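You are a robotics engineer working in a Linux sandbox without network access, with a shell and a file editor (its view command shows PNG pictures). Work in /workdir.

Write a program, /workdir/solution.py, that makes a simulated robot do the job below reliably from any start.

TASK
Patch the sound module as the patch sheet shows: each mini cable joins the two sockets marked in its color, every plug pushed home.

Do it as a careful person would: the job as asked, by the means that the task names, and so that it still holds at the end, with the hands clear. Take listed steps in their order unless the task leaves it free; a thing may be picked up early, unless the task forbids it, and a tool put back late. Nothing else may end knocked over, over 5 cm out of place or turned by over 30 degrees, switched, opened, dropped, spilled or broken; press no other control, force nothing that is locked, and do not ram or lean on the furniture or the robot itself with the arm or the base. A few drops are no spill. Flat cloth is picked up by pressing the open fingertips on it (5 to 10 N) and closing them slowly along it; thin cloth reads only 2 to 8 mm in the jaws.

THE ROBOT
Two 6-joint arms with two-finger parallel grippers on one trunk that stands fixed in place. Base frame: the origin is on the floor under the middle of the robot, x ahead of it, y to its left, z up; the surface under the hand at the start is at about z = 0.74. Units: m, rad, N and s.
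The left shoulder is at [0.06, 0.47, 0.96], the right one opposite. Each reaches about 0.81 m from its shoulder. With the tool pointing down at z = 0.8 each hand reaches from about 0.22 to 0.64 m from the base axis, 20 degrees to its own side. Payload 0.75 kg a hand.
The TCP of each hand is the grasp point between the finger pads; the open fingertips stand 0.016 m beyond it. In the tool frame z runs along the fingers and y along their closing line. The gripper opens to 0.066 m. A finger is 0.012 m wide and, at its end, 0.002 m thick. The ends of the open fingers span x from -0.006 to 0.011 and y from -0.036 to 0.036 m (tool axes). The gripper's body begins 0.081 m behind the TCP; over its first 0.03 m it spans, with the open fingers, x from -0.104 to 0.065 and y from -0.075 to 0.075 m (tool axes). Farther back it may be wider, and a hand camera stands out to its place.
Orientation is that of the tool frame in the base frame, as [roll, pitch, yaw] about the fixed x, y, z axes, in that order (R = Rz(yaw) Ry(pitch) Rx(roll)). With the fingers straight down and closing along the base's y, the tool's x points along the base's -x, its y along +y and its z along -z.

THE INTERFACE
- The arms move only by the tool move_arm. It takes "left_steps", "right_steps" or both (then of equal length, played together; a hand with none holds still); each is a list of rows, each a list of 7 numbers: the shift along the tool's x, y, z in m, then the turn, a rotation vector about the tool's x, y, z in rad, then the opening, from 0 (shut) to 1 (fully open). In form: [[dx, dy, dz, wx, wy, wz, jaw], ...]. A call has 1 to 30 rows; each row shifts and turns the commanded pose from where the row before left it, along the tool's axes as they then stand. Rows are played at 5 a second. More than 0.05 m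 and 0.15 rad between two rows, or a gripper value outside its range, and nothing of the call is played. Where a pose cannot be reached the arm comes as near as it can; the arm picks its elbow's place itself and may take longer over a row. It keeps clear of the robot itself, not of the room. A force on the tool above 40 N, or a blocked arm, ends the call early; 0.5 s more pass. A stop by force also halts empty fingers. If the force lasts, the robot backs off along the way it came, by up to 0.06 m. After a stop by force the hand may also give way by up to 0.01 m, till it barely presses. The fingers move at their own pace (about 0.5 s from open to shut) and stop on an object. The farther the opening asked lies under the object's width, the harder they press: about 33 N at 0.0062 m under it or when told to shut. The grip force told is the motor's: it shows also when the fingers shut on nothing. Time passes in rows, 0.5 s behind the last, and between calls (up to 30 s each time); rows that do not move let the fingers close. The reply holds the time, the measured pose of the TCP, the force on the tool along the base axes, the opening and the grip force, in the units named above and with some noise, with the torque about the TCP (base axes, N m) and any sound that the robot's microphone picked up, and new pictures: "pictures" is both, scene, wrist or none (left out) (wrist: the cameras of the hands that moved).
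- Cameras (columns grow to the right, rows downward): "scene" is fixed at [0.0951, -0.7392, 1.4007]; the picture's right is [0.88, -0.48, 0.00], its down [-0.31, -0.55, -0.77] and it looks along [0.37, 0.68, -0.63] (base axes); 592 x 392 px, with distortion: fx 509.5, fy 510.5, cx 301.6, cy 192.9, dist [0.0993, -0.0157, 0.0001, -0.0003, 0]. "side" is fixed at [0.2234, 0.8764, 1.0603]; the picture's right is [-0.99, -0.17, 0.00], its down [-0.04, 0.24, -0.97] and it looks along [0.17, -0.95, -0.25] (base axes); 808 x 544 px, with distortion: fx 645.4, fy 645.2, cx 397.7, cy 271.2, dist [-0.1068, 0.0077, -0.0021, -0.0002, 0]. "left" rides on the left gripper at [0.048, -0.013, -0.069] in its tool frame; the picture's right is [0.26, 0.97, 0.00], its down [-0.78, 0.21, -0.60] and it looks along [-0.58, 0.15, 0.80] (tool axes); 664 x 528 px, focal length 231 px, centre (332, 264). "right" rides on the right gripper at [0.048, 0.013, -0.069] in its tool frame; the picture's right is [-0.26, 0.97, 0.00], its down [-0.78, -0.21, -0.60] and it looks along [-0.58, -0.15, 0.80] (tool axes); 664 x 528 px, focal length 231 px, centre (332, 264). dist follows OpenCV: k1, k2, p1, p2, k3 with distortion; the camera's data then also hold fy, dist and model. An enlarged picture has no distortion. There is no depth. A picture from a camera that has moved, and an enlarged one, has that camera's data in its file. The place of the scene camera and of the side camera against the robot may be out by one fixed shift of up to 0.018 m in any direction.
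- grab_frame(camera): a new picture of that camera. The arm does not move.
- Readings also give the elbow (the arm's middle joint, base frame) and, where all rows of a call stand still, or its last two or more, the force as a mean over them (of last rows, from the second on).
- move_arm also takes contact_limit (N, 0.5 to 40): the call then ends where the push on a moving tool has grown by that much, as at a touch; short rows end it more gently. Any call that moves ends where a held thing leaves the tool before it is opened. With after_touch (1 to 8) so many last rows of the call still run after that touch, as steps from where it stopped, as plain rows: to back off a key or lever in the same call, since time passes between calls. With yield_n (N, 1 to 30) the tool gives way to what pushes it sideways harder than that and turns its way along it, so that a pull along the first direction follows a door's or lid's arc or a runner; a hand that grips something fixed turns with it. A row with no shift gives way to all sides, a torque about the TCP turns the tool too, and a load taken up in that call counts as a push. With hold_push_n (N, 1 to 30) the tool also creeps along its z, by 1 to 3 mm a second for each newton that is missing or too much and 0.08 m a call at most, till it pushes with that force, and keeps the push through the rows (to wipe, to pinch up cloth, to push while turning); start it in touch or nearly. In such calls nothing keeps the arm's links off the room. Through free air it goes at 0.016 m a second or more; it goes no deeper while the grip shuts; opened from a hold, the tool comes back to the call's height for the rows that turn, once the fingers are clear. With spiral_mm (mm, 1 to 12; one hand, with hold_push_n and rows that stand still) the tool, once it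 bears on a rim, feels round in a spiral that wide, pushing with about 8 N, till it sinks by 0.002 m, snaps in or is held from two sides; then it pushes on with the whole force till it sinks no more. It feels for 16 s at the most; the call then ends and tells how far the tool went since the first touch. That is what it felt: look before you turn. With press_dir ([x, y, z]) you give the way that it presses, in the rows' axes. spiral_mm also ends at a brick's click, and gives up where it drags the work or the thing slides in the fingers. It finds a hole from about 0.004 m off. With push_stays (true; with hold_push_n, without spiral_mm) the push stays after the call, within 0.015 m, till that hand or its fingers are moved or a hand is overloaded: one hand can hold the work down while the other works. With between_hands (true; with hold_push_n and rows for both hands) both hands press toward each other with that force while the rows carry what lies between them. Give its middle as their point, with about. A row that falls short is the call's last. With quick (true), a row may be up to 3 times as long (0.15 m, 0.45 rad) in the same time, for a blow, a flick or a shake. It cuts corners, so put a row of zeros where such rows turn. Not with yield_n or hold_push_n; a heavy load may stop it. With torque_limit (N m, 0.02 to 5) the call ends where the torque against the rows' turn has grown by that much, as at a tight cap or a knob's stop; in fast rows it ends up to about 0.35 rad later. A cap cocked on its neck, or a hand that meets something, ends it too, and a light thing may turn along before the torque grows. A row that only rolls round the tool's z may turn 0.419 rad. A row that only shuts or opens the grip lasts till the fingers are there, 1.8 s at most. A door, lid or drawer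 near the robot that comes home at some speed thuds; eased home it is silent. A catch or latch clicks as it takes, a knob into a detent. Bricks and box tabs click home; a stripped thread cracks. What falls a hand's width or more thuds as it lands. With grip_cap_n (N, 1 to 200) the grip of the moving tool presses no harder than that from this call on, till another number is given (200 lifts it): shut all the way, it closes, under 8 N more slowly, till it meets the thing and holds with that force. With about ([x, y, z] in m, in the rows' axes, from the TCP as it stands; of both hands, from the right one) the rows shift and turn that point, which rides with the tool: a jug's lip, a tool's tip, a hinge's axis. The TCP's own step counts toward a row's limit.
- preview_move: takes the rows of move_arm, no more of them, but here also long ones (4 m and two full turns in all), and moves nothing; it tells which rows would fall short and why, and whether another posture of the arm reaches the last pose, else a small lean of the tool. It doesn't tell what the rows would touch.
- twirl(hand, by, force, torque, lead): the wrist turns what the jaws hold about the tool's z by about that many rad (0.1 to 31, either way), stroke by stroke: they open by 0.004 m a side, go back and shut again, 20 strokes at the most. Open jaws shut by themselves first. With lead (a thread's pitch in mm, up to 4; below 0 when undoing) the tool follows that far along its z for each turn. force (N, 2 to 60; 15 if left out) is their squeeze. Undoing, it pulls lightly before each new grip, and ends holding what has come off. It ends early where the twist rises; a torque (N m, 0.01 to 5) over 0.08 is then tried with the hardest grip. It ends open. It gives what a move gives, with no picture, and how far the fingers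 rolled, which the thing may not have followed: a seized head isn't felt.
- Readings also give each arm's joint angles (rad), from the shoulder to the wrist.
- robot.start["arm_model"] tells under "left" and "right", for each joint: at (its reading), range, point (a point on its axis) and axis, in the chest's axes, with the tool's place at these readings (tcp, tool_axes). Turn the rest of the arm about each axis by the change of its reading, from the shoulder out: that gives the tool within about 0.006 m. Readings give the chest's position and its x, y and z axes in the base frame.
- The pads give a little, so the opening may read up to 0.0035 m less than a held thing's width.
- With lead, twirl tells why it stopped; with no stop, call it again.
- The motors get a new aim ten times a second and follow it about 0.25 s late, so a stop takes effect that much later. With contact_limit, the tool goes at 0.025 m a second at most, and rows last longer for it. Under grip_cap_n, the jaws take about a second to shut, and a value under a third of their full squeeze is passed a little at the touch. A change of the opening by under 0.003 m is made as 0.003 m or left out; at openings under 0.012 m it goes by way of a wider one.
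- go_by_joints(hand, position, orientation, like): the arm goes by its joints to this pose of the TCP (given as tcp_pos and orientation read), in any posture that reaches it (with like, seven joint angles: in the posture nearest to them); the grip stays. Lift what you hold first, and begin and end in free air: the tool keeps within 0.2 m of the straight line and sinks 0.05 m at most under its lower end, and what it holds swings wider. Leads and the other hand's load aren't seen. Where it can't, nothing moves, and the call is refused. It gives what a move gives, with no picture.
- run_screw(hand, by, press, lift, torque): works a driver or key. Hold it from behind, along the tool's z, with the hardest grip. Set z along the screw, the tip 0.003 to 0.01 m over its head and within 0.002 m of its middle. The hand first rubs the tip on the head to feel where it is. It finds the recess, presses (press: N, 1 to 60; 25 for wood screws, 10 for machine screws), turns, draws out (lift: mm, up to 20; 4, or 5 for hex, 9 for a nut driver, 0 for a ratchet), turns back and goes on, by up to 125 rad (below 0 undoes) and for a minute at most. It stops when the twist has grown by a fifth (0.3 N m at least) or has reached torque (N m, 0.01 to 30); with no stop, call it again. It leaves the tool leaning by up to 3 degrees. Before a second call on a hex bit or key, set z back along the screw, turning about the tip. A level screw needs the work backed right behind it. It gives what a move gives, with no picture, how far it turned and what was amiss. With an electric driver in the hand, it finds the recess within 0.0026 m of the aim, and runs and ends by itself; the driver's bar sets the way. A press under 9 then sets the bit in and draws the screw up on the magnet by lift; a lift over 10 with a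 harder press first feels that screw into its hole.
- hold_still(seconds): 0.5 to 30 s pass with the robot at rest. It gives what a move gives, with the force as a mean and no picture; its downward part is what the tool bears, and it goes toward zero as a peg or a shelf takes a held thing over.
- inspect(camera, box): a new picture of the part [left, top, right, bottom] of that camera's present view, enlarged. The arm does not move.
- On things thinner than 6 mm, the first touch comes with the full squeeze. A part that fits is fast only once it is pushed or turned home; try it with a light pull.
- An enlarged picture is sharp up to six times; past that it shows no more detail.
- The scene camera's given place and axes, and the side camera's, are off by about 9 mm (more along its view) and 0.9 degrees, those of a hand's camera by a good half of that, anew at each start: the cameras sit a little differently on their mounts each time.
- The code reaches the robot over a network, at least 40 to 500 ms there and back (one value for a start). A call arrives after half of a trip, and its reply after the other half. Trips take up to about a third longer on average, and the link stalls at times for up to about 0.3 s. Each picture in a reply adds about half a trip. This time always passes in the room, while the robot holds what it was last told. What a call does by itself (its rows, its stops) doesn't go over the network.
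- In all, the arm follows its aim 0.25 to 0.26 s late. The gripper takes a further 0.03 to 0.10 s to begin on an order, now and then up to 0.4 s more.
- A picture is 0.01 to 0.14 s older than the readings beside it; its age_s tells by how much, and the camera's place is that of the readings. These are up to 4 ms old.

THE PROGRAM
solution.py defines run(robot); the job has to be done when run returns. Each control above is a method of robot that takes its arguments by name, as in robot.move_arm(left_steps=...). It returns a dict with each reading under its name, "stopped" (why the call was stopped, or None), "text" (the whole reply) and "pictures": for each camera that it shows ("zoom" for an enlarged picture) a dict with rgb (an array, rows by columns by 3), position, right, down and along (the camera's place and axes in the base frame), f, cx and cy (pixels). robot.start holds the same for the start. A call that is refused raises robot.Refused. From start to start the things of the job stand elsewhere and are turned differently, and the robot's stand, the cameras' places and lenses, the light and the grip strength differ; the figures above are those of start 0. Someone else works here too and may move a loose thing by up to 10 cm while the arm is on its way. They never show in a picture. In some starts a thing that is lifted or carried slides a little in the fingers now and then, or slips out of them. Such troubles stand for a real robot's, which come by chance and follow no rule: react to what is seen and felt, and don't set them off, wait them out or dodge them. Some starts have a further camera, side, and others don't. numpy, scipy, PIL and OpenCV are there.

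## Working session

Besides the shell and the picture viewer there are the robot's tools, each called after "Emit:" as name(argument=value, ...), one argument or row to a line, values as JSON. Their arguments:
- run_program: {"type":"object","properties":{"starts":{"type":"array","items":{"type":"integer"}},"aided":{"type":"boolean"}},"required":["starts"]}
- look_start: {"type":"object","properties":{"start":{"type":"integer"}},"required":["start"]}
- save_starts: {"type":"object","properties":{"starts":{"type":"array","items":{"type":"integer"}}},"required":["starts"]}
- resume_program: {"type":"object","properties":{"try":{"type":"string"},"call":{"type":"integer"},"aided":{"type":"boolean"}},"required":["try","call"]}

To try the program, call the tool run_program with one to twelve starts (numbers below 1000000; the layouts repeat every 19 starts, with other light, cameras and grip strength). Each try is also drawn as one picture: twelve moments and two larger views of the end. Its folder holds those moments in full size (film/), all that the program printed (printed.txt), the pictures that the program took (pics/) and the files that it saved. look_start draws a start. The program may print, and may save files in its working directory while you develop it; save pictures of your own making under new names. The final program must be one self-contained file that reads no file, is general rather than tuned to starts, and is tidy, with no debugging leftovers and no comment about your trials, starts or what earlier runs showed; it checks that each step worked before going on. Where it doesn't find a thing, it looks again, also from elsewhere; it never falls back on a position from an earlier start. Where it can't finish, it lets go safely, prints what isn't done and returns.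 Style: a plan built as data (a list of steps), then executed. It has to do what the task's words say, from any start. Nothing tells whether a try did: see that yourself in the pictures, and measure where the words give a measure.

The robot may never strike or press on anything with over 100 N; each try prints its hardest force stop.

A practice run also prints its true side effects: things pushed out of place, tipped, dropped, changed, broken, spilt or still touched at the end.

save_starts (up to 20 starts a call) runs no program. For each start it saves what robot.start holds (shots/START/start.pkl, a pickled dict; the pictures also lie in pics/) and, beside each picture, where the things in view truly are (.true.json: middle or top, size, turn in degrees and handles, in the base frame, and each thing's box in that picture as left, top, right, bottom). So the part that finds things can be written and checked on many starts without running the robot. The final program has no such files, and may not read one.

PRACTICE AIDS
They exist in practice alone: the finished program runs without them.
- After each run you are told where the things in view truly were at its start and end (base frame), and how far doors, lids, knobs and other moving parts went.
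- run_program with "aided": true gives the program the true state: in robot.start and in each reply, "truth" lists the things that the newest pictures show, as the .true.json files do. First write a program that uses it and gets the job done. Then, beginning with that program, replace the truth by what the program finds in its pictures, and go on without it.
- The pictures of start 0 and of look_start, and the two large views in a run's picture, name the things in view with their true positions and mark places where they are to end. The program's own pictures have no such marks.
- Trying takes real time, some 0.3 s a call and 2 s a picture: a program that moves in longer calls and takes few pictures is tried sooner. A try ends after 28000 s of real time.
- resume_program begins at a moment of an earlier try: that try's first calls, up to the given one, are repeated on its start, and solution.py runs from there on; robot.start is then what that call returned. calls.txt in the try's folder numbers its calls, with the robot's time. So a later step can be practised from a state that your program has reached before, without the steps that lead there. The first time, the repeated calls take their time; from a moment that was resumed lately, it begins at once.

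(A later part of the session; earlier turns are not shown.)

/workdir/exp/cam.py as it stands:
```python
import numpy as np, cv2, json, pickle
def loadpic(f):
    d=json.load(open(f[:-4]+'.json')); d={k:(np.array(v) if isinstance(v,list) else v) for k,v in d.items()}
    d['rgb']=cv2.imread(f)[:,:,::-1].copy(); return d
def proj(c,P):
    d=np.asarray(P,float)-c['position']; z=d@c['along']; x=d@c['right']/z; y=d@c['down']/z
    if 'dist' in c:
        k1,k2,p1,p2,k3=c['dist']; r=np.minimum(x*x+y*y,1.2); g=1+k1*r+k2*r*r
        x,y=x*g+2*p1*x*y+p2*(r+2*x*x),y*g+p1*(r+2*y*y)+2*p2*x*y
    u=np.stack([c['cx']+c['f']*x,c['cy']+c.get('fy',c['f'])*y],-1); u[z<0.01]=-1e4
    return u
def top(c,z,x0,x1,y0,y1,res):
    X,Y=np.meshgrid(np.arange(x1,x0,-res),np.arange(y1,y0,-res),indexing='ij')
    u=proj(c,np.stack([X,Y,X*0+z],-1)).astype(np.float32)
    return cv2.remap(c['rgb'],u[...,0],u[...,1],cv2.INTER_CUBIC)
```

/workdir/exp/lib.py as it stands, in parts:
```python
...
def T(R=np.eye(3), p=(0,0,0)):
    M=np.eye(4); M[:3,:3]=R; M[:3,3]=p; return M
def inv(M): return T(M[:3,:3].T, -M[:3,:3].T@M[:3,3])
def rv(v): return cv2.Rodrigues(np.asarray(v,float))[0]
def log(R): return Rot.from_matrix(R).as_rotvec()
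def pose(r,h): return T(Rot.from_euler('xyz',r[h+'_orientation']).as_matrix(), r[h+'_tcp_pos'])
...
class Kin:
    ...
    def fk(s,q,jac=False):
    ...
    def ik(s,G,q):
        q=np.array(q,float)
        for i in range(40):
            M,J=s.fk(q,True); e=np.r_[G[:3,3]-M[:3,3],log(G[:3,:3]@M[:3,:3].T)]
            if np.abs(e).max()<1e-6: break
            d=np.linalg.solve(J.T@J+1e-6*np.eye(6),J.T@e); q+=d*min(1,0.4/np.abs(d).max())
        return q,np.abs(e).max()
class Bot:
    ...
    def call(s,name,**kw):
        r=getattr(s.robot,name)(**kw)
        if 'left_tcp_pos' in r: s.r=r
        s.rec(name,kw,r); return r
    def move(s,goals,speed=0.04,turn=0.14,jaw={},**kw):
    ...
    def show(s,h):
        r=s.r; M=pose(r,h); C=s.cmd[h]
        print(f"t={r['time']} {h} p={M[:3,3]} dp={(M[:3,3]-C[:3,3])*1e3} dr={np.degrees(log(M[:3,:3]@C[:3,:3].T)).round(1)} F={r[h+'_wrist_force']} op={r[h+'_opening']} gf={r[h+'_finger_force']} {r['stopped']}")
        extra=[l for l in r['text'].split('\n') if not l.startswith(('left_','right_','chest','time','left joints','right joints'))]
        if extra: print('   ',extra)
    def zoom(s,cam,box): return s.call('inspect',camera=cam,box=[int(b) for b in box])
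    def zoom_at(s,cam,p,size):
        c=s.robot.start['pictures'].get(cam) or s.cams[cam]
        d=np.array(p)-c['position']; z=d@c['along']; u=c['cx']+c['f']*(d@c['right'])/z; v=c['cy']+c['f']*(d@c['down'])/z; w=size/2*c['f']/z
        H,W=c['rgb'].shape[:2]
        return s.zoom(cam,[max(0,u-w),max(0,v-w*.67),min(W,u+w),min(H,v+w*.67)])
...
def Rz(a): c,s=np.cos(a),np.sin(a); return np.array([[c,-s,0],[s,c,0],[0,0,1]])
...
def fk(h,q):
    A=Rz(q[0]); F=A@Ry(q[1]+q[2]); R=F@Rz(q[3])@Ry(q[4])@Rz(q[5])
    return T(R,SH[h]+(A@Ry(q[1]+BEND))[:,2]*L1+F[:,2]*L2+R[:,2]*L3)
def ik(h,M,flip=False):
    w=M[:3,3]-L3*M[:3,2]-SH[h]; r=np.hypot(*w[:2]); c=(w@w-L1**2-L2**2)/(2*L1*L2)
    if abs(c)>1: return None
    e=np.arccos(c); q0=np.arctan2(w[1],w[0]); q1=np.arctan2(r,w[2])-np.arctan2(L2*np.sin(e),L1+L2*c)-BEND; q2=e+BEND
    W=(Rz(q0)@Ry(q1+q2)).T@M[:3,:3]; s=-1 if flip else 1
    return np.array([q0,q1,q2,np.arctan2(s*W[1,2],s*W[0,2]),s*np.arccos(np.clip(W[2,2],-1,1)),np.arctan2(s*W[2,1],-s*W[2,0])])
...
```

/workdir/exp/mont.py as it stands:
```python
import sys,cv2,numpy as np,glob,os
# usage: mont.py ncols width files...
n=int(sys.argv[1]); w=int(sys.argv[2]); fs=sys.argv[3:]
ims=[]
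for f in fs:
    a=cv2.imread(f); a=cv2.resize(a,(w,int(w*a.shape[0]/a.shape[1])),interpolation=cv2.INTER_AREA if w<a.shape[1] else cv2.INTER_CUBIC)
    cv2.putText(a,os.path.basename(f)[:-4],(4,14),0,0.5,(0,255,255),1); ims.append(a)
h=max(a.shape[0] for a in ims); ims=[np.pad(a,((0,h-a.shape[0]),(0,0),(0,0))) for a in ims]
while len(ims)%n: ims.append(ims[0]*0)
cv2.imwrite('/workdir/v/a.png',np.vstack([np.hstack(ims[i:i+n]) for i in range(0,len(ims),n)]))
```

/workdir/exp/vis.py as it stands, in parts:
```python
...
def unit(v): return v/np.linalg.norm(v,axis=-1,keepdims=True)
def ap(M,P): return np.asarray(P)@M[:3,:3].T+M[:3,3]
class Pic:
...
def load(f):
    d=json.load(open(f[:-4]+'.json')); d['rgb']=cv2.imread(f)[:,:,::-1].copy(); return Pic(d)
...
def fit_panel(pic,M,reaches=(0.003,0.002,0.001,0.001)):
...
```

View /workdir/v/a.png

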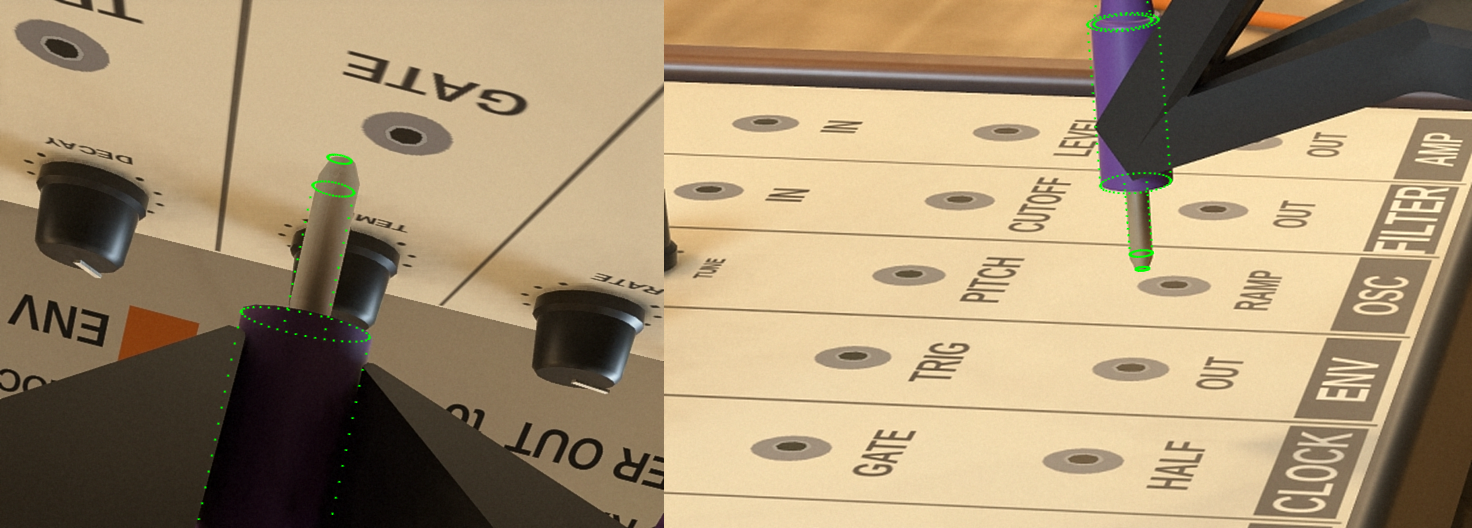

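```bash
cd /workdir; cat >> exp/lib.py <<'E'
DEAD=np.array([.004,.018,.008,.005,.006,.004])
class Servo:
    def __init__(s,b,h,lead=None):
        s.b,s.h=b,h; s.lead=np.clip(ik(h,b.cmd[h])-ik(h,pose(b.r,h)),-DEAD,DEAD)
    def step(s,D,gain=1.0,**kw):
        b,h=s.b,s.h; M=pose(b.r,h); q=ik(h,M); dq=ik(h,M@D)-q
        k=np.clip(abs(dq)/0.002,0,1); want=s.lead+k*(np.sign(dq)*DEAD*gain-s.lead)
        dc=dq+want-s.lead; b.move({h:fk(h,ik(h,b.cmd[h])+dc)},**kw)
        got=ik(h,pose(b.r,h))-q; s.lead=np.clip(s.lead+dc-got,-DEAD,DEAD)
        print('    dq',(dq*1e3).round(1),'got',(got*1e3).round(1))
E
cat > solution.py <<'E'
import sys; sys.path.insert(0,'/workdir/exp')
from lib import *
from vis import *
def run(robot):
    L=pickle.load(open('/workdir/runs/007_start0/log.pkl','rb'))
    robot.start.update({k:v for k,v in L[14][2].items() if k not in robot.start})
    b=Bot(robot); b.cmd=L[-1][3]; b.jaw['left']=0; b.show=lambda h:0
    W=T(Rz(0.09),[0.4597,0.0096,0.7828]); tip=np.array([0.0072,-0.0322,0.0848]); ax=unit(np.array([0.2022,-0.9781,-0.0494])); S=np.array([-0.046,0.072,0])
    sv=Servo(b,'left')
    def look():
        r=b.zoom('left',[190,50,490,290]); p=Pic(r['pictures']['zoom']); M,n,fr=fit_panel(p,inv(p.pose)@W,(0.004,0.003,0.002,0.001,0.001))
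        t=ap(inv(M),tip); a=M[:3,:3].T@ax
        print(b.r['time'],'tip',((t-S)*1e3).round(2),'tilt',np.degrees(a[:2]).round(1),n,'F',b.r['left_wrist_force'],b.r['stopped'])
        return inv(pose(b.r,'left'))@p.pose@M,t,a
    def goto(off,turn=False,**kw):
        nonlocal st
        P,t,a=st; R=rv(np.cross(a,[0,0,-1])*turn); D=T(R,S+np.array(off)*1e-3-R@t)
        sv.step(P@D@inv(P),**kw); st=look()
    st=look()
    goto([3,0,14],True,speed=0.01)
    for off in ([3,0],[0,2.2],[-1.5,0],[0,0]):
        for z in (8,5,3): goto(off+[z],speed=0.004)
        goto(off+[-1],speed=0.002)
        for i in range(2):
            b.move({'left':T(np.eye(3),[0,0,-0.004])@b.cmd['left']},speed=0.002); st=look()
        if st[1][2]<-0.003: break
        b.move({'left':T(np.eye(3),[0,0,0.008])@b.cmd['left']}); st=look()
        goto(off+[12],speed=0.01)
    for i in range(6):
        b.move({'left':T(np.eye(3),[0,0,-0.005])@b.cmd['left']},speed=0.002); st=look(); print([l for l in b.r['text'].split('\n') if 'sound' in l or 'click' in l])
    b.robot.start['pictures']=pickle.load(open('/workdir/shots/0/start.pkl','rb'))['pictures']
    b.zoom_at('side',[0.41,0.066,0.8],0.12)
E
```

```text
(no output)
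```

Emit:
resume_program(
  try="007_start0",
  call=20,
)

```text
start 0: the program ran to its end; ended at 44 s after 44 calls; force stops 1, the hardest at 40 N; side effects: purple mini a is still touched; picture: runs/009_start0/film.png
truly, at the start (base frame, m): yellow mini cable middle [0.493, 0.395, 0.742]; yellow mini plug middle [0.394, 0.391, 0.745], turned -76.0 degrees; yellow mini plug middle [0.403, 0.354, 0.745], turned -76.0 degrees; green mini cable middle [0.554, 0.212, 0.742]; green mini plug middle [0.501, 0.23, 0.745], turned -100.0 degrees; green mini plug middle [0.494, 0.192, 0.745], turned -100.0 degrees; red mini cable middle [0.402, -0.258, 0.747]; red mini plug middle [0.305, -0.271, 0.745], turned -70.0 degrees; red mini plug middle [0.318, -0.306, 0.745], turned -70.0 degrees; purple mini cable middle [0.44, 0.289, 0.742]; purple mini plug middle [0.345, 0.263, 0.745], turned -64.0 degrees; purple mini plug middle [0.361, 0.229, 0.745], turned -64.0 degrees; blue mini cable middle [0.491, -0.252, 0.742]; blue mini plug middle [0.406, -0.2, 0.745], turned -110.0 degrees; blue mini plug middle [0.393, -0.236, 0.745], turned -110.0 degrees; orange mini cable middle [0.488, -0.416, 0.742]
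truly, at the end (base frame, m): yellow mini cable middle [0.493, 0.395, 0.742]; yellow mini plug middle [0.394, 0.391, 0.745], turned -76.0 degrees; yellow mini plug middle [0.403, 0.354, 0.745], turned -76.0 degrees; green mini cable middle [0.552, 0.215, 0.742]; green mini plug middle [0.501, 0.23, 0.746], turned -100.0 degrees; green mini plug middle [0.494, 0.208, 0.745], turned -109.0 degrees; red mini cable middle [0.402, -0.258, 0.747]; red mini plug middle [0.305, -0.271, 0.745], turned -70.0 degrees; red mini plug middle [0.318, -0.306, 0.745], turned -70.0 degrees; purple mini cable middle [0.495, 0.102, 0.851]; purple mini plug middle [0.414, 0.066, 0.796], turned -99.0 degrees; purple mini plug middle [0.52, 0.183, 0.76], turned -4.0 degrees; blue mini cable middle [0.491, -0.252, 0.742]; blue mini plug middle [0.406, -0.2, 0.745], turned -110.0 degrees; blue mini plug middle [0.393, -0.236, 0.745], turned -110.0 degrees; orange mini cable middle [0.488, -0.416, 0.742]
38.7  137.8   29.5 -122.9] got [   9.2   47.7   36.4  138.3   32.  -126.2]
15.6 tip [ 4.46  2.04 10.88] tilt [0.1 0.3] 163 F [1.5, -1.0, 2.1] None
    dq [-4.7 10.1 -7.6 -1.1  2.7 -3.8] got [-4.7 19.1 -9.7 -4.4  9.7 -1.5]
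16.8 tip [2.68 2.28 4.19] tilt [0.1 0.7] 151 F [-1.5, 4.8, 1.2] None
    dq [ -1.    3.  -10.6  -6.6   2.    9.4] got [ -0.2  10.9 -12.8 -10.6   5.2   8.1]
17.8 tip [2.86 1.8  1.43] tilt [-0.1  1.1] 151 F [-1.8, 4.8, 1.7] None
    dq [-1.   0.1 -7.9 -6.7  2.1  9.7] got [-0.9  1.1 -5.3 -9.1  3.9 10.2]
18.8 tip [2.75 1.56 1.84] tilt [-0.2  1.3] 152 F [-1.9, 4.2, 1.3] None
    dq [-0.7 10.3 -8.5  0.9  0.1 -2.3] got [-1.2  9.3 -9.5  2.3  2.4 -2.6]
20.4 tip [ 3.44 -0.47  0.18] tilt [0.  1.2] 150 F [-2.8, 6.4, 5.5] None
21.9 tip [ 4.88 -2.24 -0.04] tilt [0.6 1.1] 149 F [-4.2, 8.6, 9.3] None
23.3 tip [ 5.06 -2.46 -0.07] tilt [0.7 0.9] 148 F [-6.1, 8.0, 12.9] None
24.3 tip [ 5.12 -2.5  -0.07] tilt [0.7 1.1] 150 F [-1.3, 2.1, 7.3] None
    dq [ -2.5 -35.8  18.7 -14.6   4.7  20.9] got [ -1.4 -32.6  23.7 -35.3   0.   36.8]
25.8 tip [0.33 4.09 6.34] tilt [-0.3  2. ] 155 F [3.2, -5.0, -2.7] None
    dq [-2.1 -0.2 -7.7 -7.2  3.   9.3] got [-4.  -2.1  0.2 -4.2  3.7  4. ]
27.1 tip [-1.08  3.58  7.23] tilt [-0.4  2. ] 161 F [0.2, -1.3, -2.9] None
    dq [ 1.3  9.1 -8.6  1.1 -0.9 -0.3] got [  1.1   5.2 -14.6 -10.6   2.    9.4]
28.9 tip [0.   1.37 7.37] tilt [-0.4  1.9] 155 F [-2.3, 4.1, 1.9] None
    dq [  0.5   8.7   2.6   8.7  -2.7 -13.7] got [  0.3  11.2  -1.1   7.5  -0.4 -12.9]
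30.3 tip [0.42 2.03 2.4 ] tilt [-0.4  1.9] 155 F [-0.4, 0.4, 3.0] None
    dq [-0.8  7.5  0.3  5.3 -1.1 -9.8] got [ 0.5  5.1 -0.3  2.7 -4.3  1.9]
31.8 tip [0.06 1.97 0.07] tilt [-0.6  2.2] 166 F [-1.3, -0.3, 3.3] None
33.2 tip [ 0.21  0.92 -0.66] tilt [-0.2  2.1] 155 F [-0.4, 1.2, 5.8] None
34.6 tip [-0.06 -0.33 -4.57] tilt [-0.1  2. ] 150 F [0.9, -1.0, 5.8] None
36.2 tip [ 0.04 -0.27 -7.24] tilt [-0.1  1.9] 149 F [-2.6, 4.0, 9.1] None
[]
37.6 tip [ 0.2  -0.19 -8.69] tilt [0.  1.8] 149 F [-6.8, 8.0, 15.7] None
[]
39.1 tip [  0.4   -0.09 -11.2 ] tilt [0.2 1.5] 148 F [-9.3, 11.6, 17.7] None
[]
40.5 tip [  0.61  -0.05 -13.7 ] tilt [0.3 1.4] 138 F [-11.9, 14.2, 22.4] None
[]
41.9 tip [  0.76  -0.2  -14.14] tilt [0.6 1.2] 132 F [-16.2, 18.0, 26.6] None
[]
43.4 tip [  0.79   0.64 -13.62] tilt [0.6 2. ] 73 F [-2.2, 4.1, 3.4] stopped in row 3 (left hand): the force on the tool passed its limit at 40 N (the readings are from after the stop); the commanded pose is now the measured one
[]
```

```bash
cd /workdir; grep -h -i -E "click|sound|micro" runs/009_start0/printed.txt; python3 -c "
import pickle
for e in pickle.load(open('runs/009_start0/log.pkl','rb')):
  k=[l for l in e[2].get('text','').split('\n') if not l.startswith(('left','right','chest','time')) and 'times;' not in l]
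  if k: print(k)
"; python3 exp/mont.py 3 600 $(ls runs/009_start0/pics/*zoom.png | tail -11 | sed -n '1p;3p;4p;6p;9p;11p')
```

```text
['heard: snap']
['stops so far: 1, the hardest at 40 N', 'stopped in row 3 (left hand): the force on the tool passed its limit at 40 N (the readings are from after the stop); the commanded pose is now the measured one']
```

View /workdir/v/a.png

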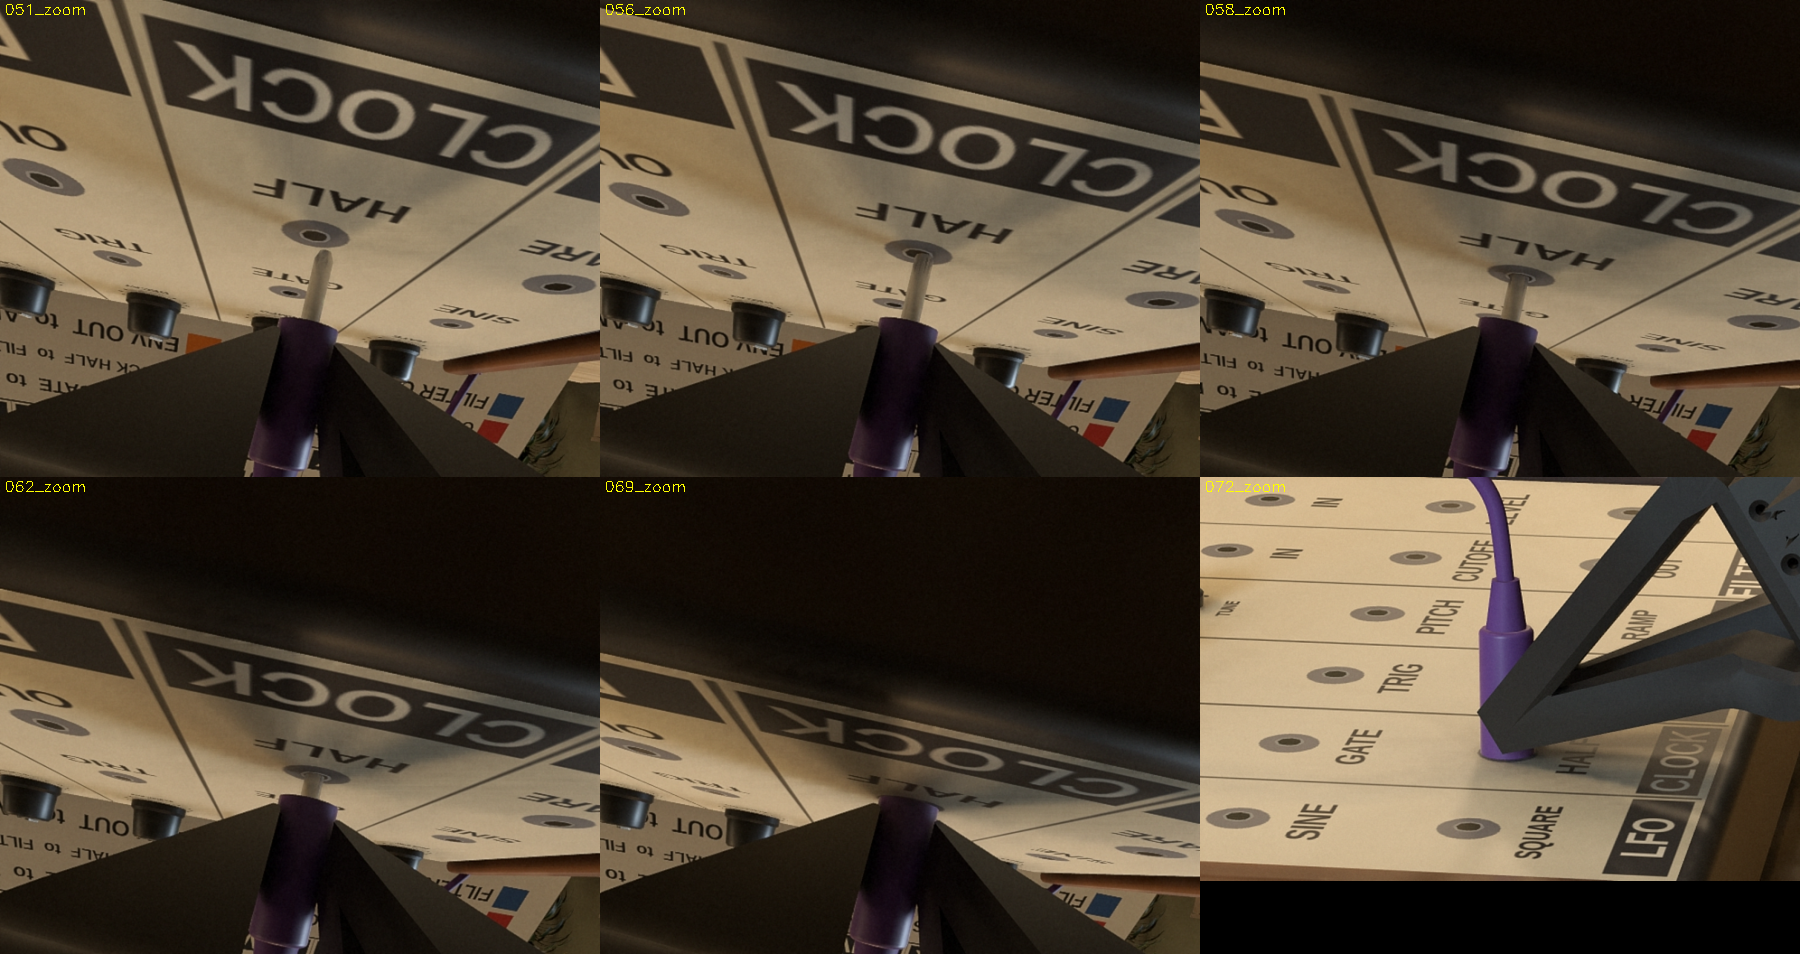

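```bash
cd /workdir
sed -n 20,34p runs/009_start0/calls.txt | tr '\n' ';'
cat > solution.py <<'E'
import sys; sys.path.insert(0,'/workdir/exp')
from lib import *
from vis import *
def run(robot):
    L=pickle.load(open('/workdir/runs/009_start0/log.pkl','rb'))
    robot.start.update({k:v for k,v in L[8][2].items() if k not in robot.start})
    b=Bot(robot); b.cmd=L[9][3]; b.jaw['left']=0
    W=T(Rz(0.09),[0.4597,0.0096,0.7828]); tip=np.array([0.0072,-0.0322,0.0848]); ax=unit(np.array([0.2022,-0.9781,-0.0494])); S=np.array([-0.046,0.072,0])
    def look():
        r=b.zoom('left',[190,50,490,290]); p=Pic(r['pictures']['zoom']); M,n,fr=fit_panel(p,inv(p.pose)@W,(0.004,0.003,0.002,0.001,0.001))
        t=ap(inv(M),tip); a=M[:3,:3].T@ax
        print(b.r['time'],'tip',((t-S)*1e3).round(2),'tilt',np.degrees(a[:2]).round(1),n,'F',b.r['left_wrist_force'],b.r['stopped'])
    look()
    d=b.cmd['left'][:3,:3].T@[0,0,-1]
    r=b.call('move_arm',left_steps=[[0,0,0,0,0,0,0]]*3,hold_push_n=25,spiral_mm=4,press_dir=[float(x) for x in d]); b.show('left'); look()
    b.robot.start['pictures']=pickle.load(open('/workdir/shots/0/start.pkl','rb'))['pictures']
    b.zoom_at('side',[0.41,0.066,0.8],0.12)
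    b.cmd['left']=pose(b.r,'left')
    for i in range(6):
        b.move({'left':T(np.eye(3),[0,0,0.008])@b.cmd['left']}); look()
        if i in(2,4): b.zoom_at('side',[0.45,0.066,0.8],0.3)
E
```

```text
20 14.1 s inspect;21 14.2 s inspect;22 15.6 s move_arm;23 15.7 s inspect;24 16.8 s move_arm;25 16.9 s inspect;26 17.8 s move_arm;27 17.9 s inspect;28 18.8 s move_arm;29 18.9 s inspect;30 20.4 s move_arm;31 20.5 s inspect;32 21.9 s move_arm;33 22.0 s inspect;34 23.3 s move_arm;
```

Emit:
resume_program(
  try="009_start0",
  call=29,
)

```text
start 0: the program ran to its end; ended at 34 s after 18 calls; force stops 0; side effects: purple mini a is still touched; picture: runs/010_start0/film.png
truly, at the start (base frame, m): yellow mini cable middle [0.493, 0.395, 0.742]; yellow mini plug middle [0.394, 0.391, 0.745], turned -76.0 degrees; yellow mini plug middle [0.403, 0.354, 0.745], turned -76.0 degrees; green mini cable middle [0.554, 0.212, 0.742]; green mini plug middle [0.501, 0.23, 0.745], turned -100.0 degrees; green mini plug middle [0.494, 0.192, 0.745], turned -100.0 degrees; red mini cable middle [0.402, -0.258, 0.747]; red mini plug middle [0.305, -0.271, 0.745], turned -70.0 degrees; red mini plug middle [0.318, -0.306, 0.745], turned -70.0 degrees; purple mini cable middle [0.44, 0.289, 0.742]; purple mini plug middle [0.345, 0.263, 0.745], turned -64.0 degrees; purple mini plug middle [0.361, 0.229, 0.745], turned -64.0 degrees; blue mini cable middle [0.491, -0.252, 0.742]; blue mini plug middle [0.406, -0.2, 0.745], turned -110.0 degrees; blue mini plug middle [0.393, -0.236, 0.745], turned -110.0 degrees; orange mini cable middle [0.488, -0.416, 0.742]
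truly, at the end (base frame, m): yellow mini cable middle [0.493, 0.395, 0.742]; yellow mini plug middle [0.394, 0.391, 0.745], turned -76.0 degrees; yellow mini plug middle [0.403, 0.354, 0.745], turned -76.0 degrees; green mini cable middle [0.551, 0.216, 0.742]; green mini plug middle [0.501, 0.23, 0.746], turned -100.0 degrees; green mini plug middle [0.494, 0.21, 0.745], turned -110.0 degrees; red mini cable middle [0.402, -0.258, 0.747]; red mini plug middle [0.305, -0.271, 0.745], turned -70.0 degrees; red mini plug middle [0.318, -0.306, 0.745], turned -70.0 degrees; purple mini cable middle [0.496, 0.106, 0.865]; purple mini plug middle [0.412, 0.067, 0.832], turned -102.0 degrees; purple mini plug middle [0.519, 0.184, 0.76], turned -7.0 degrees; blue mini cable middle [0.491, -0.252, 0.742]; blue mini plug middle [0.406, -0.2, 0.745], turned -110.0 degrees; blue mini plug middle [0.393, -0.236, 0.745], turned -110.0 degrees; orange mini cable middle [0.488, -0.416, 0.742]
18.9 tip [2.76 1.5  1.87] tilt [-0.2  1.3] 150 F [-1.6, 4.9, 1.2] None
t=27.5 left p=[0.4067 0.0753 0.8002] dp=[ -1.5833   0.9399 -13.6989] dr=[-2.  -3.2  0.2] F=[-1.3, 3.0, 4.4] op=0.0097 gf=33.4 stopped in row 3 (left hand): it sank and bears again, or is held from two sides; the commanded pose is now the measured one
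    ['the left tool went since the first touch: [-0.0038, 0.0007, -0.015]', 'heard: snap', 'stopped in row 3 (left hand): it sank and bears again, or is held from two sides; the commanded pose is now the measured one']
27.5 tip [  1.3   -0.57 -14.7 ] tilt [ 2.7 -0.6] 125 F [-1.3, 3.0, 4.4] stopped in row 3 (left hand): it sank and bears again, or is held from two sides; the commanded pose is now the measured one
t=28.7 left p=[0.4065 0.0753 0.8003] dp=[-0.2  0.  -7.9] dr=[ 0.5  0.1 -0.3] F=[4.0, -4.7, -4.0] op=0.0097 gf=32.8 None
28.7 tip [  1.34  -0.4  -14.66] tilt [ 2.5 -0.1] 134 F [4.0, -4.7, -4.0] None
t=29.7 left p=[0.4062 0.0753 0.8004] dp=[ -0.5   0.  -15.8] dr=[ 1.   0.6 -0.5] F=[10.3, -11.0, -10.9] op=0.0097 gf=33.2 None
29.7 tip [  1.89   1.95 -13.17] tilt [1.6 0.3] 51 F [10.3, -11.0, -10.9] None
t=30.7 left p=[0.4056 0.0753 0.8015] dp=[ -1.1   0.  -22.7] dr=[ 1.   1.1 -0.4] F=[12.7, -16.1, -17.5] op=0.0097 gf=33.3 None
30.7 tip [  0.26   0.23 -13.47] tilt [1.6 0.5] 140 F [12.7, -16.1, -17.5] None
t=31.9 left p=[0.4044 0.0756 0.8123] dp=[ -2.3   0.3 -19.9] dr=[ 1.   1.2 -0.4] F=[2.0, -5.4, -4.1] op=0.0097 gf=33.1 None
    ['heard: pop']
31.9 tip [0.45 0.02 2.8 ] tilt [2.  0.3] 157 F [2.0, -5.4, -4.1] None
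t=33.0 left p=[0.4058 0.0752 0.8278] dp=[ -0.9  -0.1 -12.4] dr=[ 0.9  0.7 -0.3] F=[1.3, -3.1, -3.9] op=0.0097 gf=32.7 None
33.0 tip [ 1.1  -0.33 13.74] tilt [2.1 0.3] 170 F [1.3, -3.1, -3.9] None
t=34.2 left p=[0.4053 0.0753 0.8356] dp=[ -1.4   0.  -12.6] dr=[ 0.8  0.7 -0.2] F=[2.4, -4.2, -3.5] op=0.0097 gf=32.7 None
34.2 tip [ 1.22 -0.26 21.89] tilt [2.1 0.2] 165 F [2.4, -4.2, -3.5] None
```

```bash
cd /workdir
python3 -c "
import sys; sys.path.insert(0,'exp')
from cam import *
out=[]
for i,cam,z in[(2,'side',0.833),(11,'side',0.833),(15,'scene',0.74),(11,'side',0.74)]:
    c=pickle.load(open(f'shots/{i}/start.pkl','rb'))['pictures'][cam]
    a=top(c,z,-0.05,0.85,-0.7,0.7,0.0016)[:,:,::-1].copy(); a=(255*(a/255.)**0.7).astype(np.uint8)
    for x in np.arange(0,0.85,0.1): v=int((0.85-x)/0.0016); cv2.line(a,(0,v),(900,v),(0,255,0),1); cv2.putText(a,f'{x:.1f}',(2,v-2),0,.45,(0,255,255))
    for y in np.arange(-.6,.7,0.2): v=int((0.7-y)/0.0016); cv2.line(a,(v,0),(v,900),(0,255,0),1); cv2.putText(a,f'{y:.1f}',(v,12),0,.45,(0,255,255))
    out.append(a)
cv2.imwrite('v/a.png',np.vstack([np.hstack(out[:2]),np.hstack(out[2:])]))
"
```

```text
(no output)
```

View /workdir/v/a.png

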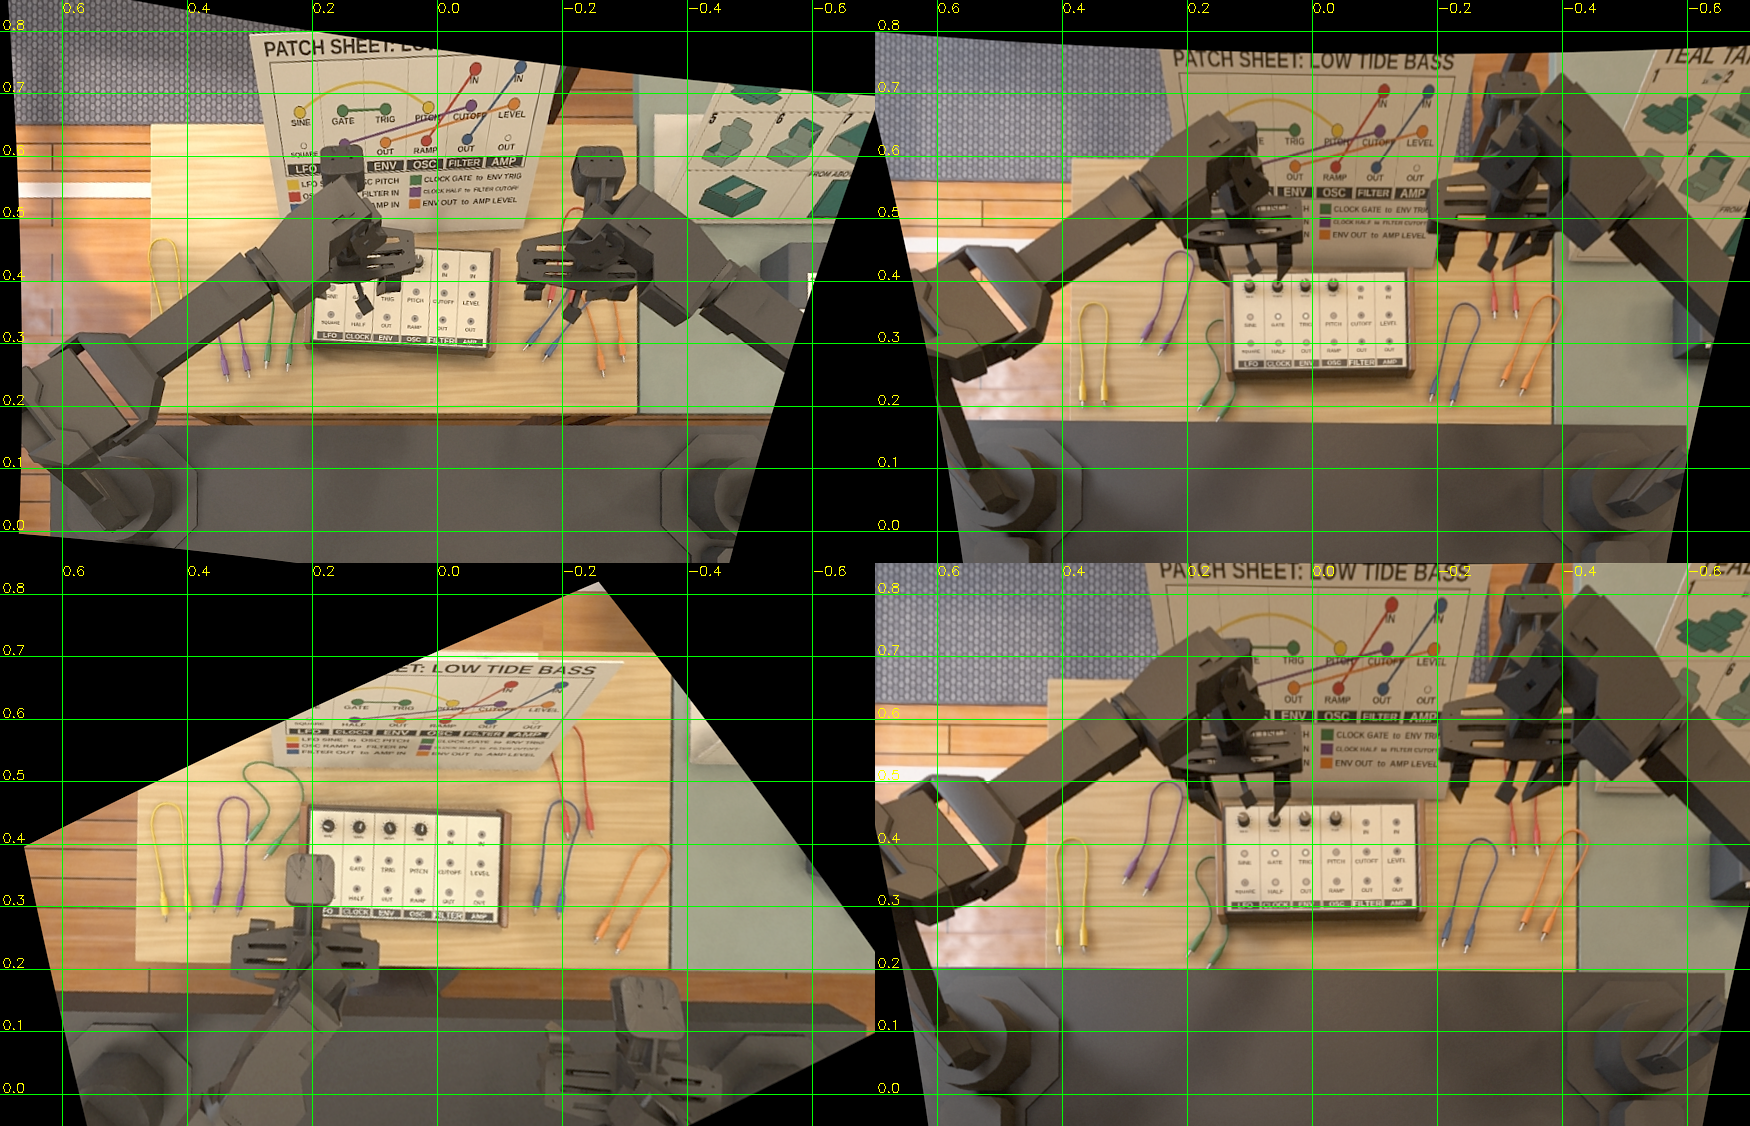

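```bash
cd /workdir; ls; ls exp runs; wc -l exp/*.py
```

```text
exp
pics
runs
shots
solution.py
src
start0
v
exp:
__pycache__
cam.py
geo.py
lib.py
mod0.pkl
mod0.py
mont.py
vis.py

runs:
002_start10
003_start0
004_start0
005_start0
006_start0
007_start0
008_start1
008_start2
009_start0
010_start0
   15 exp/cam.py
   36 exp/geo.py
  104 exp/lib.py
   35 exp/mod0.py
   10 exp/mont.py
   97 exp/vis.py
  297 total
```

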